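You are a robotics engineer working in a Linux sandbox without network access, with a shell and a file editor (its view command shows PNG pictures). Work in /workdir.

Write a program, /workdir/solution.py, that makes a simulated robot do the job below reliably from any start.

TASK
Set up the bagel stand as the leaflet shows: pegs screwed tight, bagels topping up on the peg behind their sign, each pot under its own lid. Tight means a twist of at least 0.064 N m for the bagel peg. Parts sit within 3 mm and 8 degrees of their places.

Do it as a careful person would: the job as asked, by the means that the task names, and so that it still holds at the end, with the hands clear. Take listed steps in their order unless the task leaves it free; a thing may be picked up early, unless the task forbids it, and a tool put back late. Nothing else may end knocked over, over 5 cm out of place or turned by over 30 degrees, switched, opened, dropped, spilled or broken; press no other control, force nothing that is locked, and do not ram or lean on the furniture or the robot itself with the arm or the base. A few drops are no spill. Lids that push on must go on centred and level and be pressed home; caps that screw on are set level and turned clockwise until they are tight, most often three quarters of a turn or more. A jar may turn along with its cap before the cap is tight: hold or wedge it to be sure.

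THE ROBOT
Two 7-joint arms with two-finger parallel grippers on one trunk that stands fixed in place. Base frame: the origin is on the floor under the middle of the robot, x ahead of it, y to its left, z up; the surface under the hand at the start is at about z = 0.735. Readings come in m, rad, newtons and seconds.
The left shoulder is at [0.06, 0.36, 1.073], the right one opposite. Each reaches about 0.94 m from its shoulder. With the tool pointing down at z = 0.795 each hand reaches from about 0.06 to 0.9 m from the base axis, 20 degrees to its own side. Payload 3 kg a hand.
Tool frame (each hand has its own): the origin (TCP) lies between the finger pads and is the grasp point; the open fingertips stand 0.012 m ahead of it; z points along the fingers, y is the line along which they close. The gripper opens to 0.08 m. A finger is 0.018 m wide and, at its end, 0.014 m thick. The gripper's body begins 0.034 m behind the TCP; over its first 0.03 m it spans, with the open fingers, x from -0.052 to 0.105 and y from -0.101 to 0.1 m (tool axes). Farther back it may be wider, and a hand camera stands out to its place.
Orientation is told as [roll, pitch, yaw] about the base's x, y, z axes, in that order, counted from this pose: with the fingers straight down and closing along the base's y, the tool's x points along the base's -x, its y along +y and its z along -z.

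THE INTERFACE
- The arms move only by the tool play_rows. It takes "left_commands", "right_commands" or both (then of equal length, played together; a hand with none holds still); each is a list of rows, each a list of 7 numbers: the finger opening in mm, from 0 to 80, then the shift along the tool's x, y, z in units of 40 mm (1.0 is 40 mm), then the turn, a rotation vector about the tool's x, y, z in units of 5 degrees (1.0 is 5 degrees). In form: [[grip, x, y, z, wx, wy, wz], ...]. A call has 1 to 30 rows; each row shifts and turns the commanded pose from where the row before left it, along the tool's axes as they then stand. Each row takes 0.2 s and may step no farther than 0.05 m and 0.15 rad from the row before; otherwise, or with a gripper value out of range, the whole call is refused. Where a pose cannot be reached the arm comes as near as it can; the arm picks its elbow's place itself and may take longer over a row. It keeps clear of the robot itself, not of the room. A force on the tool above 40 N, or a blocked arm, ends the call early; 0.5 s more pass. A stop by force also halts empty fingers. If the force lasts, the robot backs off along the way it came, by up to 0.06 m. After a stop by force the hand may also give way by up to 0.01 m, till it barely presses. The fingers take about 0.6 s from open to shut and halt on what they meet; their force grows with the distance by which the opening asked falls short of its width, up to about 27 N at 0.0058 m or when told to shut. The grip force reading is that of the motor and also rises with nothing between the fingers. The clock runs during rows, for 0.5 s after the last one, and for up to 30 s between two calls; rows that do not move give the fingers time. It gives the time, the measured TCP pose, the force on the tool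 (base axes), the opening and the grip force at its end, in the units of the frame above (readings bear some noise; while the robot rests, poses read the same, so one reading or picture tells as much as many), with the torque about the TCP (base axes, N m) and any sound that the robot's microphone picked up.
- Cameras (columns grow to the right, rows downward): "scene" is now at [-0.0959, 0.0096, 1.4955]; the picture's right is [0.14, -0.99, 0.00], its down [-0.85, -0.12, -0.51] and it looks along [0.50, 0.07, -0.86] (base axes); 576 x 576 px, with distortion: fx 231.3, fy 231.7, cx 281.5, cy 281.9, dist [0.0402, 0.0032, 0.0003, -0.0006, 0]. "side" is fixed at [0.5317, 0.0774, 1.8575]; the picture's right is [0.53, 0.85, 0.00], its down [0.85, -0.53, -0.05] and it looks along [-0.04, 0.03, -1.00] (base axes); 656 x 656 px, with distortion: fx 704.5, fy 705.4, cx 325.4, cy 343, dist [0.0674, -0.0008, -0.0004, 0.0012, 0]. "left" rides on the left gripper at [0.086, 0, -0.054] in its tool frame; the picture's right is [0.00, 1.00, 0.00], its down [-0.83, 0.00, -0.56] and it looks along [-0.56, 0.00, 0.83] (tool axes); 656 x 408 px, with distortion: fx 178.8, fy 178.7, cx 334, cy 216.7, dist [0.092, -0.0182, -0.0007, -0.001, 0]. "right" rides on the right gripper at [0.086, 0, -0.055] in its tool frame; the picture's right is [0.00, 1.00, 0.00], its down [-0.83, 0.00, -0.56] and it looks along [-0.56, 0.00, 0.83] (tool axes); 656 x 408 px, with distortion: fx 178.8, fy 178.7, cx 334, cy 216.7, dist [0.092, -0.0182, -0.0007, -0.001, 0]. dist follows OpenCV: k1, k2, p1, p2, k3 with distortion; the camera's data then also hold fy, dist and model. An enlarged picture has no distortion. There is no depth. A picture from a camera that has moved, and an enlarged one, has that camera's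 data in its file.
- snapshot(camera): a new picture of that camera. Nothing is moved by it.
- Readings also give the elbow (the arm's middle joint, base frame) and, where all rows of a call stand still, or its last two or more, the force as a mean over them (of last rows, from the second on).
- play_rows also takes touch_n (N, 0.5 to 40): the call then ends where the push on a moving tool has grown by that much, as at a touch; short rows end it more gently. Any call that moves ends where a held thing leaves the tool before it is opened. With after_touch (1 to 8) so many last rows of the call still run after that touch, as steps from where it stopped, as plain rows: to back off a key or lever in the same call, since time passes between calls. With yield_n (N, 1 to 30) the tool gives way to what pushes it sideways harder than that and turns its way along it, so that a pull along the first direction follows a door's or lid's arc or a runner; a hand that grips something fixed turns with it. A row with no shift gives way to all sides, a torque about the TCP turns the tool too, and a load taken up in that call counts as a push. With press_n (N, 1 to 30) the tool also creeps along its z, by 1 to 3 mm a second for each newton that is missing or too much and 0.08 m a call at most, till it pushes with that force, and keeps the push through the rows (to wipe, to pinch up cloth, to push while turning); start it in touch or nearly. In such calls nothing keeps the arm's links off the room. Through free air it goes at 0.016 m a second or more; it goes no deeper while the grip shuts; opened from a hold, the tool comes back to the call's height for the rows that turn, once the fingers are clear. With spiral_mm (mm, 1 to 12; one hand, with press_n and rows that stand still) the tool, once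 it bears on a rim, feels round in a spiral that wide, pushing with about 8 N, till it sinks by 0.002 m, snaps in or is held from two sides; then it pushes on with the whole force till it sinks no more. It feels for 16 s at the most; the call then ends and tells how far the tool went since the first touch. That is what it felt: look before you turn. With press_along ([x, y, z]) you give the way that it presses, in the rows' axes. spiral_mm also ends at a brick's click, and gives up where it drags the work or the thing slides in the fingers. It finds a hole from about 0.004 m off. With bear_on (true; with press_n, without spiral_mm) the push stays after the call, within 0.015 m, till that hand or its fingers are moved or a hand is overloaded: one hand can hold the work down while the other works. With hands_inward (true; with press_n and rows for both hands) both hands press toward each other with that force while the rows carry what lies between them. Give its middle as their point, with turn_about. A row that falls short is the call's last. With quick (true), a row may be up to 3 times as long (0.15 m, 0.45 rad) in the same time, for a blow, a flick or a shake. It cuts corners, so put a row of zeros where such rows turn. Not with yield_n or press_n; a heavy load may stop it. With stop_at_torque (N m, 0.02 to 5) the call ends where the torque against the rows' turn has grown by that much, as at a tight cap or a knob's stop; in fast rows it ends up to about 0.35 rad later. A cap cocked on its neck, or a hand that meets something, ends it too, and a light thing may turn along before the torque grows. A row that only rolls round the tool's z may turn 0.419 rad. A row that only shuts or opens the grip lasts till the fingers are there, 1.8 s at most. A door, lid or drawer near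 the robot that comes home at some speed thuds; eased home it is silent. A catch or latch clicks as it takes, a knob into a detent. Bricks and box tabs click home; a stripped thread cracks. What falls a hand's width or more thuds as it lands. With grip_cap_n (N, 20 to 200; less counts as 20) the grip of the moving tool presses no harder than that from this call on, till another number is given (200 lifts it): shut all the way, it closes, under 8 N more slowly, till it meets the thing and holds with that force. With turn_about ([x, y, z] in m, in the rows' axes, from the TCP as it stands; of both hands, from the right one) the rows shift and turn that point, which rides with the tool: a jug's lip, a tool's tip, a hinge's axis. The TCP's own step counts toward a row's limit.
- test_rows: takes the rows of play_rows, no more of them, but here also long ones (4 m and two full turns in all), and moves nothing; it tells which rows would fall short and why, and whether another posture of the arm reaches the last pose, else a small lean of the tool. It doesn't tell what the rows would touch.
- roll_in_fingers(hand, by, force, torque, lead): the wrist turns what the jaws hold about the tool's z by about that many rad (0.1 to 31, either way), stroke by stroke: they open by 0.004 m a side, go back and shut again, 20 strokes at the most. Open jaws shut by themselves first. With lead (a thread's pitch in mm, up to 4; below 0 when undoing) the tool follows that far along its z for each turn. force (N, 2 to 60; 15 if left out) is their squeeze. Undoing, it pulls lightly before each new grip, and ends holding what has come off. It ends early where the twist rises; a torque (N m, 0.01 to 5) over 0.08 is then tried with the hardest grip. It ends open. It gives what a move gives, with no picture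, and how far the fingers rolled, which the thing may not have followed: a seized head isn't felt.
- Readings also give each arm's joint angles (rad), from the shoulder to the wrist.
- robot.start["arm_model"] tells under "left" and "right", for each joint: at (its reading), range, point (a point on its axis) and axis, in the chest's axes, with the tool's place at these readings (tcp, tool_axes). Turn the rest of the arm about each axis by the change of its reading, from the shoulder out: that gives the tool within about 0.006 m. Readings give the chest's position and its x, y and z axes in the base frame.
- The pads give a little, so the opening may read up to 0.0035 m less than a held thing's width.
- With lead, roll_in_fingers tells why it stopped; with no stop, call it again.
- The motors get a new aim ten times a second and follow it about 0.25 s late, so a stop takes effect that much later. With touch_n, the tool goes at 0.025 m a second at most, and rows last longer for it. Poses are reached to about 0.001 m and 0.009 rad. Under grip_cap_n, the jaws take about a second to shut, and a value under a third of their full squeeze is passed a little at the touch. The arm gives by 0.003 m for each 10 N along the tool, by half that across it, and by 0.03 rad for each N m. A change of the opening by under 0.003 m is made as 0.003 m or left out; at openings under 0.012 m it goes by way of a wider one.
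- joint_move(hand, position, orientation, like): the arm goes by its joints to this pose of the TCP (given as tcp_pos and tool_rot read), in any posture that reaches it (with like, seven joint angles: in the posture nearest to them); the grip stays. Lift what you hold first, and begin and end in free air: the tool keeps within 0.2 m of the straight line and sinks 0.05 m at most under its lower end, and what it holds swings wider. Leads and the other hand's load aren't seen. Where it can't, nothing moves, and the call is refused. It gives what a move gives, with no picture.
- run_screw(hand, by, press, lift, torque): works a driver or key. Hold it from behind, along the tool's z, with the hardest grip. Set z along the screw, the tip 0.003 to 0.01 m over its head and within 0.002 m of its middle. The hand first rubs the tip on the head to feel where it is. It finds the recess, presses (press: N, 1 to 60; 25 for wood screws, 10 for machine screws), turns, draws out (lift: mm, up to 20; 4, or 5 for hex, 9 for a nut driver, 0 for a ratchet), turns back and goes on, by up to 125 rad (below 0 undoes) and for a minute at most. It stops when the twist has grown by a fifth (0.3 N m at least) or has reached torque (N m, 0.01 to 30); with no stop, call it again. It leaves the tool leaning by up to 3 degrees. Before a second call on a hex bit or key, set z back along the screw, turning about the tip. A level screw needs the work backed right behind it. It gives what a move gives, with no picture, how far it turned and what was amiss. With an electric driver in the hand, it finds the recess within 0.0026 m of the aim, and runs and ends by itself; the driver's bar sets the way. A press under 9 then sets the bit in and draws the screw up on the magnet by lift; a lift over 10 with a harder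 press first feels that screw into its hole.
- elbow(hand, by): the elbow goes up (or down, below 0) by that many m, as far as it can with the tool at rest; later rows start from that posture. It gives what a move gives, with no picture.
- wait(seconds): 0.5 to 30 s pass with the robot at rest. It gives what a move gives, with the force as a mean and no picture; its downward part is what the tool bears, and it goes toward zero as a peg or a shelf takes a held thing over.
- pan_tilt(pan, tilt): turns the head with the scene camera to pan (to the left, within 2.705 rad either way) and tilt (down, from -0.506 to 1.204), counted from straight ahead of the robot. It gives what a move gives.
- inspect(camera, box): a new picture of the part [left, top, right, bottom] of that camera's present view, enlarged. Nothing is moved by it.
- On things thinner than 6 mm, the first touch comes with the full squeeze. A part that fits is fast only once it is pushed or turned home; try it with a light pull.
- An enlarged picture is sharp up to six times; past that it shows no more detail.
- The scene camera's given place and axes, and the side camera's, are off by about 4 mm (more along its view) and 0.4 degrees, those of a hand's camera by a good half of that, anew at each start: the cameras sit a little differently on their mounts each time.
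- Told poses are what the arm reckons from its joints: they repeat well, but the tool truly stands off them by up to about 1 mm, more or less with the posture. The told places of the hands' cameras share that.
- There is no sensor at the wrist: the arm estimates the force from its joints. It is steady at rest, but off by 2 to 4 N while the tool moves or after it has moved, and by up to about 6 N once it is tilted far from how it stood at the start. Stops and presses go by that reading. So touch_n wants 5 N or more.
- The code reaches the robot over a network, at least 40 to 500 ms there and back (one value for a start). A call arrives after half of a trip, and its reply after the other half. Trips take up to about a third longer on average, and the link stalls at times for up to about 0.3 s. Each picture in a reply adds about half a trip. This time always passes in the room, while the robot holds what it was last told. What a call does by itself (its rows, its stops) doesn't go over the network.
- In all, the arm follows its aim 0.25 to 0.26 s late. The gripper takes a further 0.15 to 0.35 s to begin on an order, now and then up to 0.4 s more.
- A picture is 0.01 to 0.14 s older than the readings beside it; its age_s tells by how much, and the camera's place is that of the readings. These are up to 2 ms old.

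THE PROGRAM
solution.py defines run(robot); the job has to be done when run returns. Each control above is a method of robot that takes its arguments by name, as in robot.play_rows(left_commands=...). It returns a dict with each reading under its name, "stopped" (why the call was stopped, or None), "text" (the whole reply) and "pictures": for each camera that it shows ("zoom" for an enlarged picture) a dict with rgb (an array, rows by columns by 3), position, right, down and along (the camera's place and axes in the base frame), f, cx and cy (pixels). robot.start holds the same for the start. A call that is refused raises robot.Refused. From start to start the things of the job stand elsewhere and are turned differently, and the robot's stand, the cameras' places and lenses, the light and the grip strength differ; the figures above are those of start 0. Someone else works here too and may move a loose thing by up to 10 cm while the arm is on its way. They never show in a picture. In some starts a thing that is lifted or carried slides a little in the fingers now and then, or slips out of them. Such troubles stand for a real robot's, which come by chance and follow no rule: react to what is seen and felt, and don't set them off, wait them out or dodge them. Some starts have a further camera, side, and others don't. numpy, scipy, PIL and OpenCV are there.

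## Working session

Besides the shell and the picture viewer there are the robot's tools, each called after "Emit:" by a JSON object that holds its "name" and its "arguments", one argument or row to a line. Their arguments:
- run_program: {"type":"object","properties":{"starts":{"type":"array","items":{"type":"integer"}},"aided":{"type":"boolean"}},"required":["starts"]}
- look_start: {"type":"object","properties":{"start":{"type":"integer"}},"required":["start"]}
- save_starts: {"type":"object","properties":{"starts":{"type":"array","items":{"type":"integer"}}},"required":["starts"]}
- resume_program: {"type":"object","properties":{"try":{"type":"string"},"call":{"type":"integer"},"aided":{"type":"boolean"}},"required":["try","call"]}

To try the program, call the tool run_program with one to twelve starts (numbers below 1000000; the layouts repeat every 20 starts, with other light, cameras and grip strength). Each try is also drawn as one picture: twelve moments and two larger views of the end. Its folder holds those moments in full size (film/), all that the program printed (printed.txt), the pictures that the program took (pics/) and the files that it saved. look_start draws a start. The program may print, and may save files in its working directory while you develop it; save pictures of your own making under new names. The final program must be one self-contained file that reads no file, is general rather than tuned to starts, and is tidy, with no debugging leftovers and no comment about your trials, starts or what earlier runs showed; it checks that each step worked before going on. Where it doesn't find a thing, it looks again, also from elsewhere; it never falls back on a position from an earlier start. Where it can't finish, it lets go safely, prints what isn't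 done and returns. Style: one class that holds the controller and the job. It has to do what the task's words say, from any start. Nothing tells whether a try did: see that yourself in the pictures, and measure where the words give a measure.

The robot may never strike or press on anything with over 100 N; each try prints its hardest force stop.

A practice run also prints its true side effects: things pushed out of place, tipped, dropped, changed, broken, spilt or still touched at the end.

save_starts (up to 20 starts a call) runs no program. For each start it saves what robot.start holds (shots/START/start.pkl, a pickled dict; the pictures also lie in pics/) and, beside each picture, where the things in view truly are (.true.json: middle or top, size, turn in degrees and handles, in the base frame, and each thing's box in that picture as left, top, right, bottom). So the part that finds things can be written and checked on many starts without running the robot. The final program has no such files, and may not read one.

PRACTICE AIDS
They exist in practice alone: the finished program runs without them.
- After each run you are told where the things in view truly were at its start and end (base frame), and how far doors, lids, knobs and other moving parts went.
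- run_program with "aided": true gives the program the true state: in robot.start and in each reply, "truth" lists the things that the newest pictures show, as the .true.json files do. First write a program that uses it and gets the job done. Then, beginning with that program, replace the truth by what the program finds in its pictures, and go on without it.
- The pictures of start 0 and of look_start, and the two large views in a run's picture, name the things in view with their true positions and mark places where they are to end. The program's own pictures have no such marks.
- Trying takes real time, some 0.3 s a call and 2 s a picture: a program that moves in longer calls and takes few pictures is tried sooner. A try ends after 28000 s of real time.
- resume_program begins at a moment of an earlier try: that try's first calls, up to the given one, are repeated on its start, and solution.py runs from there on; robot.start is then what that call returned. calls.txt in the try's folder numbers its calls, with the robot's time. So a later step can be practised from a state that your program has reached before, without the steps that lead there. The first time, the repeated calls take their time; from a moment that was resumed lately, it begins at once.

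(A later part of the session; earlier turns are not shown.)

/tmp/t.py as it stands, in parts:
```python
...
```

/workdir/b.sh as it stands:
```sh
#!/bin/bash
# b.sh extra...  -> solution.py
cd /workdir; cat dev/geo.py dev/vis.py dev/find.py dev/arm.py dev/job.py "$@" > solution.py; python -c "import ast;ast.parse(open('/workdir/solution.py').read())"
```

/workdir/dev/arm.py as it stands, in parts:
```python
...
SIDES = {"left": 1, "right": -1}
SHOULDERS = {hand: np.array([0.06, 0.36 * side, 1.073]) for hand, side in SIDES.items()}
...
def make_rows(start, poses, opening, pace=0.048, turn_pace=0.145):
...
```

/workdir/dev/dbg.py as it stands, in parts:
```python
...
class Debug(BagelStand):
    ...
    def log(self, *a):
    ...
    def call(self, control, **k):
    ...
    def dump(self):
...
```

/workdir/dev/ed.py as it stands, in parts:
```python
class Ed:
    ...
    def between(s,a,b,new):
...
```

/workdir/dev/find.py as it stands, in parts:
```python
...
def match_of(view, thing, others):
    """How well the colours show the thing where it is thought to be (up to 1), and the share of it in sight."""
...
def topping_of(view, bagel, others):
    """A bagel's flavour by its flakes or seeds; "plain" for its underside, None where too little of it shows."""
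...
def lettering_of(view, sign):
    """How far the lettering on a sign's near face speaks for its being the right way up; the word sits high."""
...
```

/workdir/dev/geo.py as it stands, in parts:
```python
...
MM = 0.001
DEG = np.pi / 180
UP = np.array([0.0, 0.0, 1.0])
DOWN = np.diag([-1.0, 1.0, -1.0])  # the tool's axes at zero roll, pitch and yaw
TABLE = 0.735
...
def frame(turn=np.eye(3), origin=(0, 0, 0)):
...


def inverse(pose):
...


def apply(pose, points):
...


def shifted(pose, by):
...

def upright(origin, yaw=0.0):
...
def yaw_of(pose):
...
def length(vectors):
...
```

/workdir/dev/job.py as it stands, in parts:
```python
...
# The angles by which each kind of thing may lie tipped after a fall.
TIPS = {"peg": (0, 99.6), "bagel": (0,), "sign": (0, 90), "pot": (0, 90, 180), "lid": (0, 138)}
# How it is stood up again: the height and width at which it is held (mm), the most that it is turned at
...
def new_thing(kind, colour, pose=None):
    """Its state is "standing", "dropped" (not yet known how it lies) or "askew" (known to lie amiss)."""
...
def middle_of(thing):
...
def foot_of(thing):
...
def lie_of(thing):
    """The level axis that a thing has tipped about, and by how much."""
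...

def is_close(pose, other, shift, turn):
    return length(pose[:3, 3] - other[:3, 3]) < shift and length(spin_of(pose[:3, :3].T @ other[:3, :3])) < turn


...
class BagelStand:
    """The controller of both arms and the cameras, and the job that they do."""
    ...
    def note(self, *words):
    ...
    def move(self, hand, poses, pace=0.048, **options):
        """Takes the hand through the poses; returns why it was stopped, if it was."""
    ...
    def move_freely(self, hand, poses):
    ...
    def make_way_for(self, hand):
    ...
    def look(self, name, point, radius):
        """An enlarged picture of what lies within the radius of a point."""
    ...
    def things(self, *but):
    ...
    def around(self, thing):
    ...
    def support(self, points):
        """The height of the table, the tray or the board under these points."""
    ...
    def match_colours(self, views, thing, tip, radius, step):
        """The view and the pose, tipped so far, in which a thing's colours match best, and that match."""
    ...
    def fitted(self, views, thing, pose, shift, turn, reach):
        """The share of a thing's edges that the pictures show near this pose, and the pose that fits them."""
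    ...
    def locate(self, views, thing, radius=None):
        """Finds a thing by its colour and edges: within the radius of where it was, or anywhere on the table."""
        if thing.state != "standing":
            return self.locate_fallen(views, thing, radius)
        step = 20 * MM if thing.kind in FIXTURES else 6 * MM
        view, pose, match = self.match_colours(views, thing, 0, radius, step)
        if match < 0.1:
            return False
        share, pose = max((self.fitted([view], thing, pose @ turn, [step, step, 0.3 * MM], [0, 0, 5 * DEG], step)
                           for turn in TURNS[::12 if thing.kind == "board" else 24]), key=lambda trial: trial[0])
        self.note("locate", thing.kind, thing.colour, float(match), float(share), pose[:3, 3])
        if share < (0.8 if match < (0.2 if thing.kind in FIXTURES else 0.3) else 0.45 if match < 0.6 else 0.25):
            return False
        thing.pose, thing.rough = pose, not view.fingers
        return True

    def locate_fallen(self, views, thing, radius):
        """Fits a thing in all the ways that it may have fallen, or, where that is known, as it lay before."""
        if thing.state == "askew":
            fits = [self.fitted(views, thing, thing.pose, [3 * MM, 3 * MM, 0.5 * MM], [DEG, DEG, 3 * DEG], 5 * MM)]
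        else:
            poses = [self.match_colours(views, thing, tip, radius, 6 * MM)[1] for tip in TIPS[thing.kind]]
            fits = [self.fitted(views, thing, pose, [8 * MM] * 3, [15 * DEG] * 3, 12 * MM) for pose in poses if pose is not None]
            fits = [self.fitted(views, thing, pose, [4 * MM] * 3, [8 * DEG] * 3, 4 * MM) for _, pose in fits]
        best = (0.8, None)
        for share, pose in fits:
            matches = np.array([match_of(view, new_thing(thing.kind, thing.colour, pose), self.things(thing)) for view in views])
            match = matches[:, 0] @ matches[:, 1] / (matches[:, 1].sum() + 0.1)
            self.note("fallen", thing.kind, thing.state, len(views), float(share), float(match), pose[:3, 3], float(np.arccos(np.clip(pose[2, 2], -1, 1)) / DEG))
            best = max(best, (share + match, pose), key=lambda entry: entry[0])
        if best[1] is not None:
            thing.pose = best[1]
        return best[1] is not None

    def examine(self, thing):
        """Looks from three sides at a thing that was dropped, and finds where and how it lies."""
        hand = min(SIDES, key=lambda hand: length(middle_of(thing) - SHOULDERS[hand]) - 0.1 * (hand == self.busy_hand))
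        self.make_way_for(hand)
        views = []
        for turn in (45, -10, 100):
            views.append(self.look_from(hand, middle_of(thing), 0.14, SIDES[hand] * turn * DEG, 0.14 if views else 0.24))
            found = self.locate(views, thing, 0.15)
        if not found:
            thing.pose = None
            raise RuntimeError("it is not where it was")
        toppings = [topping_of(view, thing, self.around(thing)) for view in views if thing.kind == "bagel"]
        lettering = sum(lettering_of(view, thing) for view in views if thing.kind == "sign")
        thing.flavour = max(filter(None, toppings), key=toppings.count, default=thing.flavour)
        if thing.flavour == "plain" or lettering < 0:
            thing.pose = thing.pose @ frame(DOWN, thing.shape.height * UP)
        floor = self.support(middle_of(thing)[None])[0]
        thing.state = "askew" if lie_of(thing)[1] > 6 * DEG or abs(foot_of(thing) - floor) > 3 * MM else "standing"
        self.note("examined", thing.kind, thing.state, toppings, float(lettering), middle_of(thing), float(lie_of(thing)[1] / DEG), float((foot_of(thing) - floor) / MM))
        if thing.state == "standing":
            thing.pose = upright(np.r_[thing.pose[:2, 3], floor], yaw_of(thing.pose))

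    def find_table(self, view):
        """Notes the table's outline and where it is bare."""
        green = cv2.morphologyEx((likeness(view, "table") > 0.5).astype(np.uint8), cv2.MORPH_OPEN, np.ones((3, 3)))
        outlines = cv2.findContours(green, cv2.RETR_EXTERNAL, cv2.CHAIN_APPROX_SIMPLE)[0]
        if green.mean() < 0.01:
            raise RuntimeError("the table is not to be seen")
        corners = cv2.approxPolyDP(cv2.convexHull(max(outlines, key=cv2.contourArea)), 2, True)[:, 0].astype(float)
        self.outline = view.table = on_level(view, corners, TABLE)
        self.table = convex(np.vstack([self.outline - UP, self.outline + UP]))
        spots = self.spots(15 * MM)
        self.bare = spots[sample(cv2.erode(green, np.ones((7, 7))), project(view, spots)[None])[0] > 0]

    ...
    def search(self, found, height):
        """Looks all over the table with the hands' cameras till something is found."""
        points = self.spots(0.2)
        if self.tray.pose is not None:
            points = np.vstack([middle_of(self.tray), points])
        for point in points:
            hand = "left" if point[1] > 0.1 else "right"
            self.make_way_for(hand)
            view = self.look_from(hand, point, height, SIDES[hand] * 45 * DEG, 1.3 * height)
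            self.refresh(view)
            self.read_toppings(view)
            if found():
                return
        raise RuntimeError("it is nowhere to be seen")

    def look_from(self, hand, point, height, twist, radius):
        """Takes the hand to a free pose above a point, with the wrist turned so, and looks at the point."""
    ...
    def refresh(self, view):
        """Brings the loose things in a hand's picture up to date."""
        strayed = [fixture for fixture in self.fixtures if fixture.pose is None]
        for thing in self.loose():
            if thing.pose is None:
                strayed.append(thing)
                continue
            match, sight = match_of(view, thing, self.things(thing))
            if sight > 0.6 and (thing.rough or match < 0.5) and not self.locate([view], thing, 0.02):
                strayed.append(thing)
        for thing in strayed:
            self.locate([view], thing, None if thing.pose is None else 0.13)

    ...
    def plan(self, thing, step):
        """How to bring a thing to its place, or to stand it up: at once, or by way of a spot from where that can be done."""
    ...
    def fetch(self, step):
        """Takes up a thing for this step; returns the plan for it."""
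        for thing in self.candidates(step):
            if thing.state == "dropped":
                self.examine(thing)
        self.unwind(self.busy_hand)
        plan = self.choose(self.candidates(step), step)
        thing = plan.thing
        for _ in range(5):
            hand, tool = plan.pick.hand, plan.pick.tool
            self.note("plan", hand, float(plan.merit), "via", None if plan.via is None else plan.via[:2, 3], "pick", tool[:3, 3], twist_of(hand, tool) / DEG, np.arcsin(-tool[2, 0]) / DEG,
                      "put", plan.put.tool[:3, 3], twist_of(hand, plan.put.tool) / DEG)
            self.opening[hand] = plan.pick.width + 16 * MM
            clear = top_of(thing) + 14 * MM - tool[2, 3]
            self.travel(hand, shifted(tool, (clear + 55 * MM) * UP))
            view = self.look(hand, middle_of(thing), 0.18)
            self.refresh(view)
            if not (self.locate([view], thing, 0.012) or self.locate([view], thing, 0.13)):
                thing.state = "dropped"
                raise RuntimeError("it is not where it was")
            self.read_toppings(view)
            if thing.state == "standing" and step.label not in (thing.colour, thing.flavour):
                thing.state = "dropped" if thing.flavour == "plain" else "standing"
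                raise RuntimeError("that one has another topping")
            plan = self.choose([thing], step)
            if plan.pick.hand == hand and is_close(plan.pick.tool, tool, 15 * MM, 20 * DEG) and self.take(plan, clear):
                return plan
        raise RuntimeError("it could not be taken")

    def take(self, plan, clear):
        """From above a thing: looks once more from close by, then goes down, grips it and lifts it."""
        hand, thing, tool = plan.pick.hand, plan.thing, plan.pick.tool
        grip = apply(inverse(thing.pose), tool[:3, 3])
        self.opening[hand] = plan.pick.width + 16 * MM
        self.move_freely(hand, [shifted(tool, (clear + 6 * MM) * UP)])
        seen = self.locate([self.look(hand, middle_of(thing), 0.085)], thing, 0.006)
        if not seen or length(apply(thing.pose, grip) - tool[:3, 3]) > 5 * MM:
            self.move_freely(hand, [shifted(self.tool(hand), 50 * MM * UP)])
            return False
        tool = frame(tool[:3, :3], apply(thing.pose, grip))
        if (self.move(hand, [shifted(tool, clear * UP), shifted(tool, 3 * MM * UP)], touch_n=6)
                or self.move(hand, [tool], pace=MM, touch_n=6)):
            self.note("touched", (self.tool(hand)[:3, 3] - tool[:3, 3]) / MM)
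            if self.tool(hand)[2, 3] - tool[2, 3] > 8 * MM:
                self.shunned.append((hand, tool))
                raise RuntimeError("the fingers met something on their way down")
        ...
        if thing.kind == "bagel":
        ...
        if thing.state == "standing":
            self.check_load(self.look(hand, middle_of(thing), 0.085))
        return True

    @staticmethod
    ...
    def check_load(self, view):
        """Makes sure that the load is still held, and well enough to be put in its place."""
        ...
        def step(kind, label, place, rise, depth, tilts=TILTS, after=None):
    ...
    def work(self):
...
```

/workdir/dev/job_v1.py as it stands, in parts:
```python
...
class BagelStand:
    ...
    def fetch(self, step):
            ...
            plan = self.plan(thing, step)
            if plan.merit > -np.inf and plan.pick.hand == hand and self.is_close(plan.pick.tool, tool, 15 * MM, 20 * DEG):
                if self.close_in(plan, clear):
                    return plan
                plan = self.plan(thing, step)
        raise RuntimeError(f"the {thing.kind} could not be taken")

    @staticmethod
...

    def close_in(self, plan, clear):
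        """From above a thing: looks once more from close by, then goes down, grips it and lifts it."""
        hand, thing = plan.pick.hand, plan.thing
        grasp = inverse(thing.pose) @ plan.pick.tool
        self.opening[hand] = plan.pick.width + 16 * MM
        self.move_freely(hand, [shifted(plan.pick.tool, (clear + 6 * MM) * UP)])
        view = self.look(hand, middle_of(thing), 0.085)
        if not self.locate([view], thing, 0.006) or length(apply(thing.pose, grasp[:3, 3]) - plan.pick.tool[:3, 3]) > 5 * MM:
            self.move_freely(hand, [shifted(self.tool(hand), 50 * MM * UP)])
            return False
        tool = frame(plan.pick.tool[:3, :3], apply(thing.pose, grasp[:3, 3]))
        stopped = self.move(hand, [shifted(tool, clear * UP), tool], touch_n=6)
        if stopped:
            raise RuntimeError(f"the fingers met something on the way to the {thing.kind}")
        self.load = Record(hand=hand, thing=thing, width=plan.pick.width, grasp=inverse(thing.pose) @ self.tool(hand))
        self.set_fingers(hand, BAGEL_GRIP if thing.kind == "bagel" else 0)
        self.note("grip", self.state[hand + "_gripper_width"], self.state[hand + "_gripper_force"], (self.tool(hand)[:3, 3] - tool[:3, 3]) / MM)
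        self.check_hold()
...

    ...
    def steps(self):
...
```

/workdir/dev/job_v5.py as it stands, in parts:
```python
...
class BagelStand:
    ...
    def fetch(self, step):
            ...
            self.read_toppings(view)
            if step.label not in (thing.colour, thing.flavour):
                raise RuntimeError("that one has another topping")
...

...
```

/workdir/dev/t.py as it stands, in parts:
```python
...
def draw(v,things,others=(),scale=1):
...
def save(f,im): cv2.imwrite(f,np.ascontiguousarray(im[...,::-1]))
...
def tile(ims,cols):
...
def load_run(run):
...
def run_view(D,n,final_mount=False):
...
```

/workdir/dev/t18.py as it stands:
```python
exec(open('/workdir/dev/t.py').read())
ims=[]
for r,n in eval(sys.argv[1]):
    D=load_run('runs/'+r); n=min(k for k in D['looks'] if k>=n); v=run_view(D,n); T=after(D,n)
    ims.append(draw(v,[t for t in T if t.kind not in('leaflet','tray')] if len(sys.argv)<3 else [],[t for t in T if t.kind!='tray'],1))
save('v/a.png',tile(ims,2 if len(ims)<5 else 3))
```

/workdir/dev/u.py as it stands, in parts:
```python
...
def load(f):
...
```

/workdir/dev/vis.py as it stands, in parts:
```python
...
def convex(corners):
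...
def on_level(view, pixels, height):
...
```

View /workdir/v/a.png

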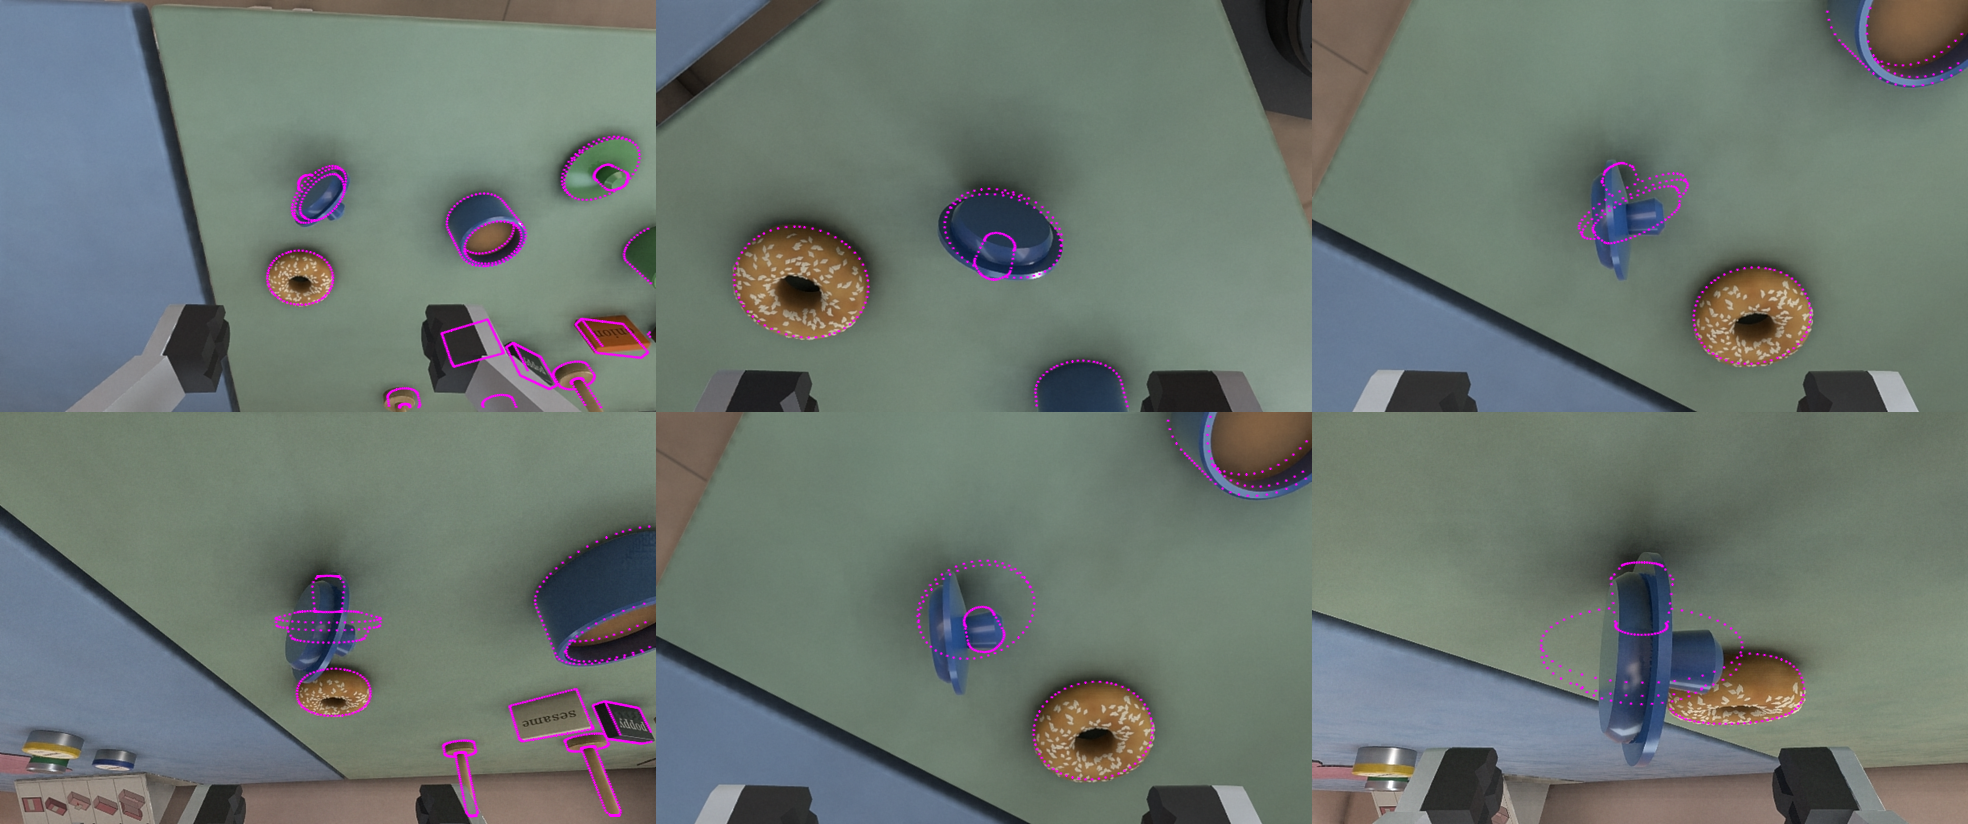

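```bash
cd /workdir; awk '$1>=169 && $1<=192' runs/026_start104/log.txt | grep -v joints | cut -c1-150; awk '$1>=76 && $1<=90' runs/026_start104/log.txt | grep -v joints| cut -c1-150; python dev/t18.py "[('026_start104',173),('026_start104',179),('026_start104',80),('026_start104',85)]"
```

```text
169 t=316 plan right -22.9 via None pick [0.5427 -0.2293 0.7617] 106 32 put [0.6648 -0.3258 0.7606] -75.6
172 t=327 locate bagel dough 0.36 0.397 [0.6955 0.4019 0.742]
172 t=327 fallen pot askew 1 0.651 0.35 [0.5264 -0.208 0.7584] 88.2
172 t=327 locate pot green 0.37 0.672 [0.5445 -0.1417 0.7349]
172 t=327 locate lid green 0.262 0.876 [0.461 -0.2378 0.735]
172 t=327 locate sign onion 0.716 0.598 [0.6586 -0.1271 0.7349]
172 t=327 locate bagel dough 0.189 0.309 [0.5561 0.5956 0.7349]
172 t=327 locate bagel dough 0.36 0.397 [0.6956 0.4034 0.742]
172 t=327 fallen pot askew 1 0.638 0.35 [0.5264 -0.208 0.7583] 88
176 t=332 fallen pot askew 1 0.604 0.161 [0.5261 -0.2078 0.7589] 87.6
177 t=333 plan right -19.8 via None pick [0.542 -0.2282 0.7617] 106 32 put [0.6398 -0.3468 0.7607] -18.3
179 t=334 locate bagel dough 0.336 0.382 [0.6956 0.4025 0.742]
179 t=334 fallen pot askew 1 0.611 0.352 [0.5263 -0.208 0.7582] 87.9
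179 t=334 locate pot green 0.375 0.712 [0.5445 -0.1417 0.7348]
179 t=334 locate lid green 0.267 0.869 [0.461 -0.2379 0.7351]
179 t=334 locate bagel dough 0.151 0.5 [0.5563 0.5918 0.7349]
179 t=334 locate bagel dough 0.336 0.382 [0.6957 0.4032 0.742]
179 t=334 fallen pot askew 1 0.611 0.352 [0.5263 -0.208 0.7582] 87.9
183 t=339 fallen pot askew 1 0.597 0.125 [0.526 -0.208 0.759] 87.9
184 t=341 plan right -19.6 via None pick [0.542 -0.2282 0.7616] 106 32 put [0.6398 -0.3468 0.7607] -18.3
186 t=342 locate bagel dough 0.482 0.516 [0.6138 -0.1008 0.7349]
186 t=342 locate bagel dough 0.27 0.397 [0.6955 0.4022 0.742]
186 t=342 fallen pot askew 1 0.693 0.325 [0.526 -0.2082 0.7581] 87.8
186 t=342 locate pot green 0.316 0.655 [0.5444 -0.1422 0.7349]
186 t=342 locate lid green 0.254 0.897 [0.4609 -0.2381 0.735]
186 t=342 locate bagel dough 0.271 0.397 [0.6955 0.4026 0.7419]
186 t=342 fallen pot askew 1 0.685 0.325 [0.526 -0.2082 0.7581] 87.9
190 t=347 fallen pot askew 1 0.61 0.106 [0.5259 -0.2079 0.7591] 88.8
191 t=349 plan right -19.6 via None pick [0.5418 -0.2283 0.7615] 106 32 put [0.6398 -0.3468 0.7607] -18.2
76 t=158 plan right -50.6 via None pick [0.6117 -0.0989 0.7505] -50.7 32 put [0.5182 -0.4222 0.779] -33.3
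78 t=163 locate bagel dough 0.462 0.417 [0.6664 0.4935 0.742]
78 t=163 locate peg beech 0.702 0.969 [0.809 -0.2174 0.7345]
78 t=163 locate bagel dough 0.523 0.111 [0.6919 0.5818 0.735]
78 t=163 fallen bagel askew 1 0.5 0.69 [0.6134 -0.0993 0.7356] 1.15
82 t=171 fallen bagel askew 1 0 0 [0.6134 -0.0993 0.7356] 1.15
83 t=173 plan right -48.6 via None pick [0.6121 -0.0999 0.7507] -44.5 32 put [0.5427 -0.4019 0.7789] -60
85 t=174 locate bagel dough 0.294 0.15 [0.6783 0.5053 0.742]
85 t=174 locate bagel dough 0.397 0.441 [0.6994 0.4166 0.742]
85 t=174 locate bagel dough 0.359 0 [0.6976 0.592 0.735]
85 t=174 locate bagel dough 0.454 0.0556 [0.7238 0.4818 0.7349]
85 t=174 fallen bagel askew 1 0.54 0.625 [0.6131 -0.0991 0.7357] 0.821
89 t=181 fallen bagel askew 1 0 -0.207 [0.6131 -0.0991 0.7357] 0.821
90 t=183 plan right -48.8 via None pick [0.6117 -0.0996 0.7509] -42.6 32 put [0.5437 -0.3996 0.7788] -47
```

View /workdir/v/a.png

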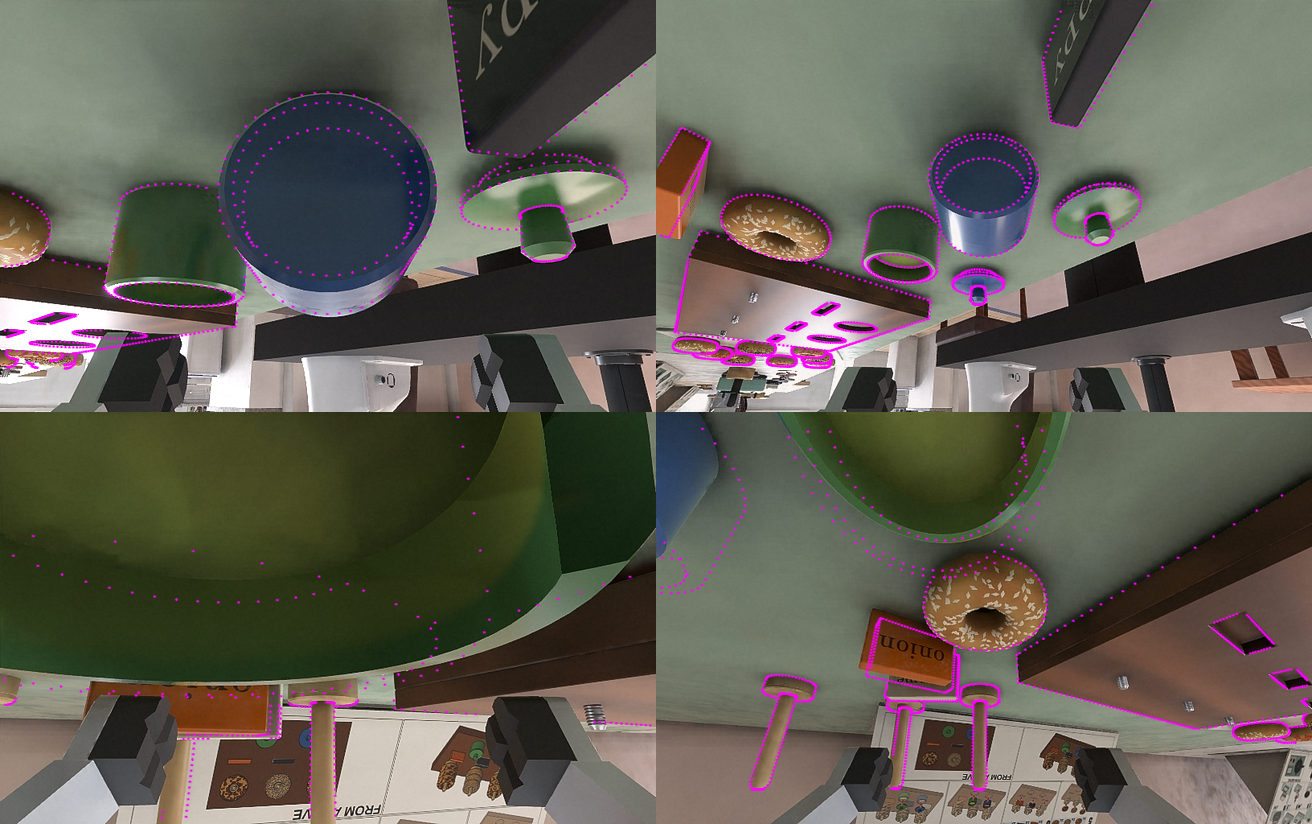

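```bash
cd /workdir/dev; cp job.py job_v6.py; python - <<'E'
from ed import Ed
with Ed('job.py') as rep:
    rep('"pot": (0, 90, 180), "lid": (0, 138)}','"pot": (0, 90, 180), "lid": (0, 90, 138)}')
    rep('''def is_close(pose''','''def overturned(shape, pose):
    return pose @ frame(DOWN, shape.height * UP)


def is_close(pose''')
    rep.between('    def locate_fallen(','    def find_table(','''    def locate_fallen(self, views, thing, radius):
        """Fits a thing in all the ways that it may have fallen."""
        poses = [self.match_colours([view], thing, tip, radius, 6 * MM)[1] for view in views for tip in TIPS[thing.kind]]
        poses = [pose for pose in poses if pose is not None]
        if thing.kind == "pot":
            poses += [overturned(thing.shape, pose) for pose in poses]
        best = (0.8, None)
        for pose in poses:
            for doubt, reach in ((1, 12 * MM), (0.5, 4 * MM)):
                share, pose = self.fitted(views, thing, pose, [doubt * 8 * MM] * 3, [doubt * 15 * DEG] * 3, reach)
            trial = new_thing(thing.kind, thing.colour, pose)
            matches, sights = np.array([match_of(view, trial, self.things(thing)) for view in views]).T
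            self.note("fallen", thing.kind, len(views), float(share), float(matches @ sights / (sights.sum() + 0.1)), middle_of(trial), pose[:3, 2])
            best = max(best, (share + matches @ sights / (sights.sum() + 0.1), pose), key=lambda entry: entry[0])
        if best[1] is not None:
            thing.pose = best[1]
        return best[1] is not None

    def examine(self, thing):
        """Looks from three sides at a thing that was dropped, and finds where and how it lies."""
        hand = min(SIDES, key=lambda hand: length(middle_of(thing) - SHOULDERS[hand]) - 0.1 * (hand == self.busy_hand))
        self.make_way_for(hand)
        views = [self.look_from(hand, middle_of(thing), 0.14, SIDES[hand] * 45 * DEG, 0.24)]
        self.locate(views, thing, 0.15)
        views += [self.look_from(hand, middle_of(thing), 0.14, SIDES[hand] * turn * DEG, 0.14) for turn in (-10, 100)]
        if not self.locate(views, thing, 0.15):
            thing.pose = None
            raise RuntimeError("it is not where it was")
        toppings = [topping_of(view, thing, self.around(thing)) for view in views if thing.kind == "bagel"]
        lettering = sum(lettering_of(view, thing) for view in views if thing.kind == "sign")
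        thing.flavour = max(filter(None, toppings), key=toppings.count, default=thing.flavour)
        if thing.flavour == "plain" or lettering < 0:
            thing.pose = overturned(thing.shape, thing.pose)
        floor = self.support(middle_of(thing)[None])[0]
        thing.state = "askew" if lie_of(thing)[1] > 7 * DEG or abs(foot_of(thing) - floor) > 3 * MM else "standing"
        self.note("examined", thing.kind, thing.state, toppings, float(lettering), middle_of(thing), float(lie_of(thing)[1] / DEG), float((foot_of(thing) - floor) / MM))
        if thing.state == "standing":
            thing.pose = upright(np.r_[thing.pose[:2, 3], floor], yaw_of(thing.pose))
        for view in views:
            self.refresh(view)

''')
    rep('''                strayed.append(thing)
                continue
            match, sight = match_of(view, thing, self.things(thing))
            if sight > 0.6 and (thing.rough or match < 0.5) and not self.locate([view], thing, 0.02):
                strayed.append(thing)
''','''                strayed.append(thing)
            elif thing.state == "standing":
                match, sight = match_of(view, thing, self.things(thing))
                if sight > 0.6 and (thing.rough or match < 0.5) and not self.locate([view], thing, 0.02):
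                    strayed.append(thing)
''')
    rep('''            if thing.state == "dropped":
                self.examine(thing)
''','''            if thing.state != "standing":
                self.examine(thing)
''')
    rep('''            self.refresh(view)
            if not (self.locate([view], thing, 0.012) or''','''            if thing.state == "askew":
                match, sight = match_of(view, thing, self.things(thing))
                self.note("askew", float(match), float(sight))
                if sight > 0.5 and match < -0.3:
                    raise RuntimeError("it is not where it was")
                self.take(plan, tool, clear)
                return plan
            self.refresh(view)
            if not (self.locate([view], thing, 0.012) or''')
    rep('''            if thing.state == "standing" and step.label not in''','''            if step.label not in''')
    rep('''is_close(plan.pick.tool, tool, 15 * MM, 20 * DEG) and self.take(plan, clear):
                return plan
''','''is_close(plan.pick.tool, tool, 15 * MM, 20 * DEG):
                tool = self.close_in(plan, clear)
                if tool is not None:
                    self.take(plan, tool, clear)
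                    return plan
''')
    rep.between('    def take(self, plan, clear):','        if (self.move(hand, [shifted(tool, clear * UP)','''    def close_in(self, plan, clear):
        """Looks once more from just above a thing; returns the tool's pose for it, or None if it has moved."""
        hand, thing, tool = plan.pick.hand, plan.thing, plan.pick.tool
        grip = apply(inverse(thing.pose), tool[:3, 3])
        self.opening[hand] = plan.pick.width + 16 * MM
        self.move_freely(hand, [shifted(tool, (clear + 6 * MM) * UP)])
        seen = self.locate([self.look(hand, middle_of(thing), 0.085)], thing, 0.006)
        if seen and length(apply(thing.pose, grip) - tool[:3, 3]) < 5 * MM:
            return frame(tool[:3, :3], apply(thing.pose, grip))
        self.move_freely(hand, [shifted(self.tool(hand), 50 * MM * UP)])
        return None

    def take(self, plan, tool, clear):
        """Goes down over a thing, grips it and lifts it."""
        hand, thing = plan.pick.hand, plan.thing
        self.move_freely(hand, [shifted(tool, (clear + 6 * MM) * UP)] * (thing.state == "askew") or [self.tool(hand)])
''')
    rep('''            self.check_load(self.look(hand, middle_of(thing), 0.085))
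        return True
''','''            self.check_load(self.look(hand, middle_of(thing), 0.085))
''')
    rep('''        self.move_freely(hand, [shifted(tool, (clear + 6 * MM) * UP)] * (thing.state == "askew") or [self.tool(hand)])
''','')
E
cat ed.py; grep -n "def take" -A22 job.py | cut -c1-150; cat st.py
```

```text
class Ed:
    def __init__(s,f): s.f='/workdir/dev/'+f; s.t=open(s.f).read()
    def __enter__(s): return s
    def __exit__(s,e,*a):
        if e is None: open(s.f,'w').write(s.t)
    def __call__(s,a,b,n=1):
        assert s.t.count(a)==n,(a,s.t.count(a))
        s.t=s.t.replace(a,b)
    def between(s,a,b,new):
        i=s.t.index(a); k=s.t.index(b,i); s.t=s.t[:i]+new+s.t[k:]
706:    def take(self, plan, tool, clear):
707-        """Goes down over a thing, grips it and lifts it."""
708-        hand, thing = plan.pick.hand, plan.thing
709-        if (self.move(hand, [shifted(tool, clear * UP), shifted(tool, 3 * MM * UP)], touch_n=6)
710-                or self.move(hand, [tool], pace=MM, touch_n=6)):
711-            self.note("touched", (self.tool(hand)[:3, 3] - tool[:3, 3]) / MM)
712-            if self.tool(hand)[2, 3] - tool[2, 3] > 8 * MM:
713-                self.shunned.append((hand, tool))
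714-                raise RuntimeError("the fingers met something on their way down")
715-        grasp = inverse(thing.pose) @ self.tool(hand)
716-        self.load = Record(hand=hand, thing=thing, width=plan.pick.width, grasp=grasp, taken=grasp, source=thing.pose)
717-        if thing.kind == "bagel":
718-            self.cradle(hand, plan.pick.width)
719-        else:
720-            self.set_fingers(hand, 0)
721-        self.note("grip", self.state[hand + "_gripper_width"] / MM, self.state[hand + "_gripper_force"], (self.tool(hand)[:3, 3] - tool[:3, 3]) / 
722-        if not self.is_holding():
723-            raise RuntimeError("the fingers missed it")
724-        self.move_freely(hand, [shifted(self.tool(hand), self.lift_for(thing) * UP)])
725-        if thing.state == "standing":
726-            self.check_load(self.look(hand, middle_of(thing), 0.085))
727-
728-    @staticmethod
import os,sys; os.chdir('/tmp')
exec(open('/workdir/dev/fake.py').read())
np.set_printoptions(precision=2,suppress=True,linewidth=170)
def load_state(f,n=0):
    r=Fake(n); j=Debug(r,f); j.robot=r; j.log=j.note=lambda *a:None
    return j
class Refused(Exception): pass
```

```bash
cd /workdir; cat > dev/t30.py <<'E'
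# offline examine: t30.py "[(run, n_examined, kind, colour),...]"
exec(open('/workdir/dev/t.py').read())
exec(open('/workdir/dev/arm.py').read()); exec(open('/workdir/dev/job.py').read())
ims=[]
for r,n,kind,colour in eval(sys.argv[1]):
    D=load_run('runs/'+r); ns=[k for k in sorted(D['looks']) if k<=n][-3:]; views=[run_view(D,k) for k in ns]
    j=BagelStand.__new__(BagelStand); T=[]
    for k,c,fl,pl,p in D['looks'][ns[-1]]['things']:
        t=new_thing(k,c,p); t.flavour=fl; t.placed=pl; T.append(t)
    j.leaflet,j.board,j.tray=j.fixtures=T[:3]; j.parts=T[3:]; j.table=convex(D['table']); j.load=None
    L=[]; j.note=lambda *a:L.append(a)
    c=on_level(views[-1],views[-1].centre*0+np.array(views[-1].image.shape[1::-1])/2,TABLE+0.015)
    th=min((t for t in j.parts if t.kind==kind and t.colour==colour and t.pose is not None),key=lambda t:length(middle_of(t)-c)); th.state='dropped'
    t0=time.time(); ok=j.locate(views,th,0.15)
    print(r,n,ok,'%.0fs'%(time.time()-t0),middle_of(th),'%.0f'%(lie_of(th)[1]/DEG),'foot %.1f'%((foot_of(th)-TABLE)/MM),sorted([round(a[3]+a[4],2) for a in L])[::-1][:8])
    ims+=[draw(v,[th],j.things(th,j.tray)) for v in views]
M=tile(ims,3); save('v/a.png',cv2.resize(M,None,fx=0.7,fy=0.7,interpolation=cv2.INTER_AREA))
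E
python dev/t30.py "[('026_start102',210,'lid','blue'),('026_start104',167,'pot','blue'),('026_start104',445,'lid','blue'),('026_start106',232,'lid','blue')]"
```

```text
026_start102 210 True 3s [ 0.458 -0.343  0.76 ] 91 foot 0.5 [1.73, 1.73, 0.93, 0.92, 0.9, 0.86, 0.81, 0.8]
026_start104 167 True 4s [ 0.538 -0.223  0.759] 90 foot 0.3 [1.56, 1.55, 1.55, 1.47, 1.46, 1.45, 1.14, 1.09]
026_start104 445 True 3s [ 0.474 -0.106  0.76 ] 90 foot 0.2 [1.61, 1.6, 1.6, 0.83, 0.74, 0.74, 0.73, 0.65]
026_start106 232 True 3s [ 0.632 -0.268  0.76 ] 90 foot 0.2 [1.69, 1.69, 1.68, 0.95, 0.91, 0.86, 0.76, 0.55]
```

View /workdir/v/a.png

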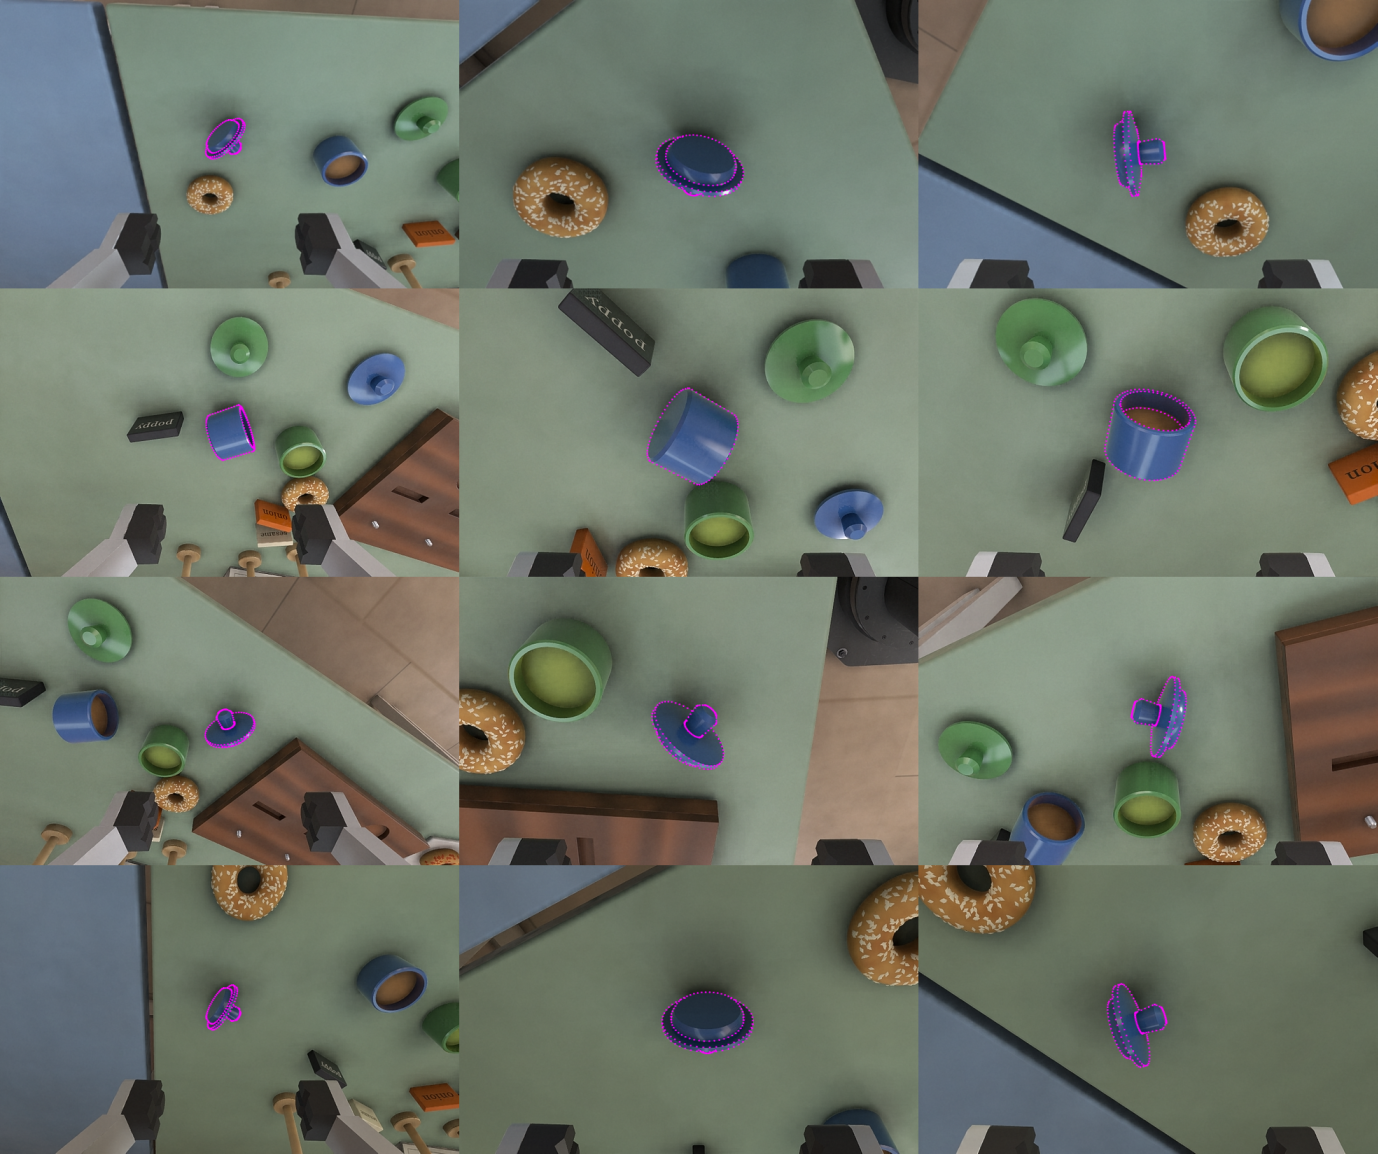

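```bash
cd /workdir; cat > dev/x12.py <<'E'
# drop test: the fingers open in mid-carry at the first try of each step
class Dropper(Debug):
    armed = False
    def insert(self, plan, step):
        self.armed = not getattr(step, "fell", False); step.fell = True
        try: return super().insert(plan, step)
        finally: self.armed = False
    def move(self, hand, poses, pace=0.048, **options):
        if not (self.armed and self.load and len(poses) > 3):
            return super().move(hand, poses, pace, **options)
        self.armed = False
        rng = np.random.default_rng(int(self.state["time"] * 1000))
        rows = make_rows(self.tool(hand), poses[:24], self.opening[hand], 0.032)[:30]
        k = int(rng.integers(1, len(rows))); rows = rows[:k + 3]
        self.opening[hand] = min(self.load.width + 0.03, 0.08)
        for r in rows[k:]: r[0] = self.opening[hand] / MM
        self.call("play_rows", **{hand + "_commands": rows})
        self.log("DROPPED", self.load.thing.kind, middle_of(self.load.thing))
        return "the held thing left the tool"
def run(robot):
    j = Dropper(robot); j.reports = -25
    j.steps = [j.steps[k] for k in (0, 1, 2, 3, 4, 12, 13, 14, 15, 17)]
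    try:
        j.work()
    except Exception:
        j.log("CRASH", _tb.format_exc()); print("CRASH")
    j.dump()
E
./b.sh dev/dbg.py dev/x12.py
```

```text
(no output)
```

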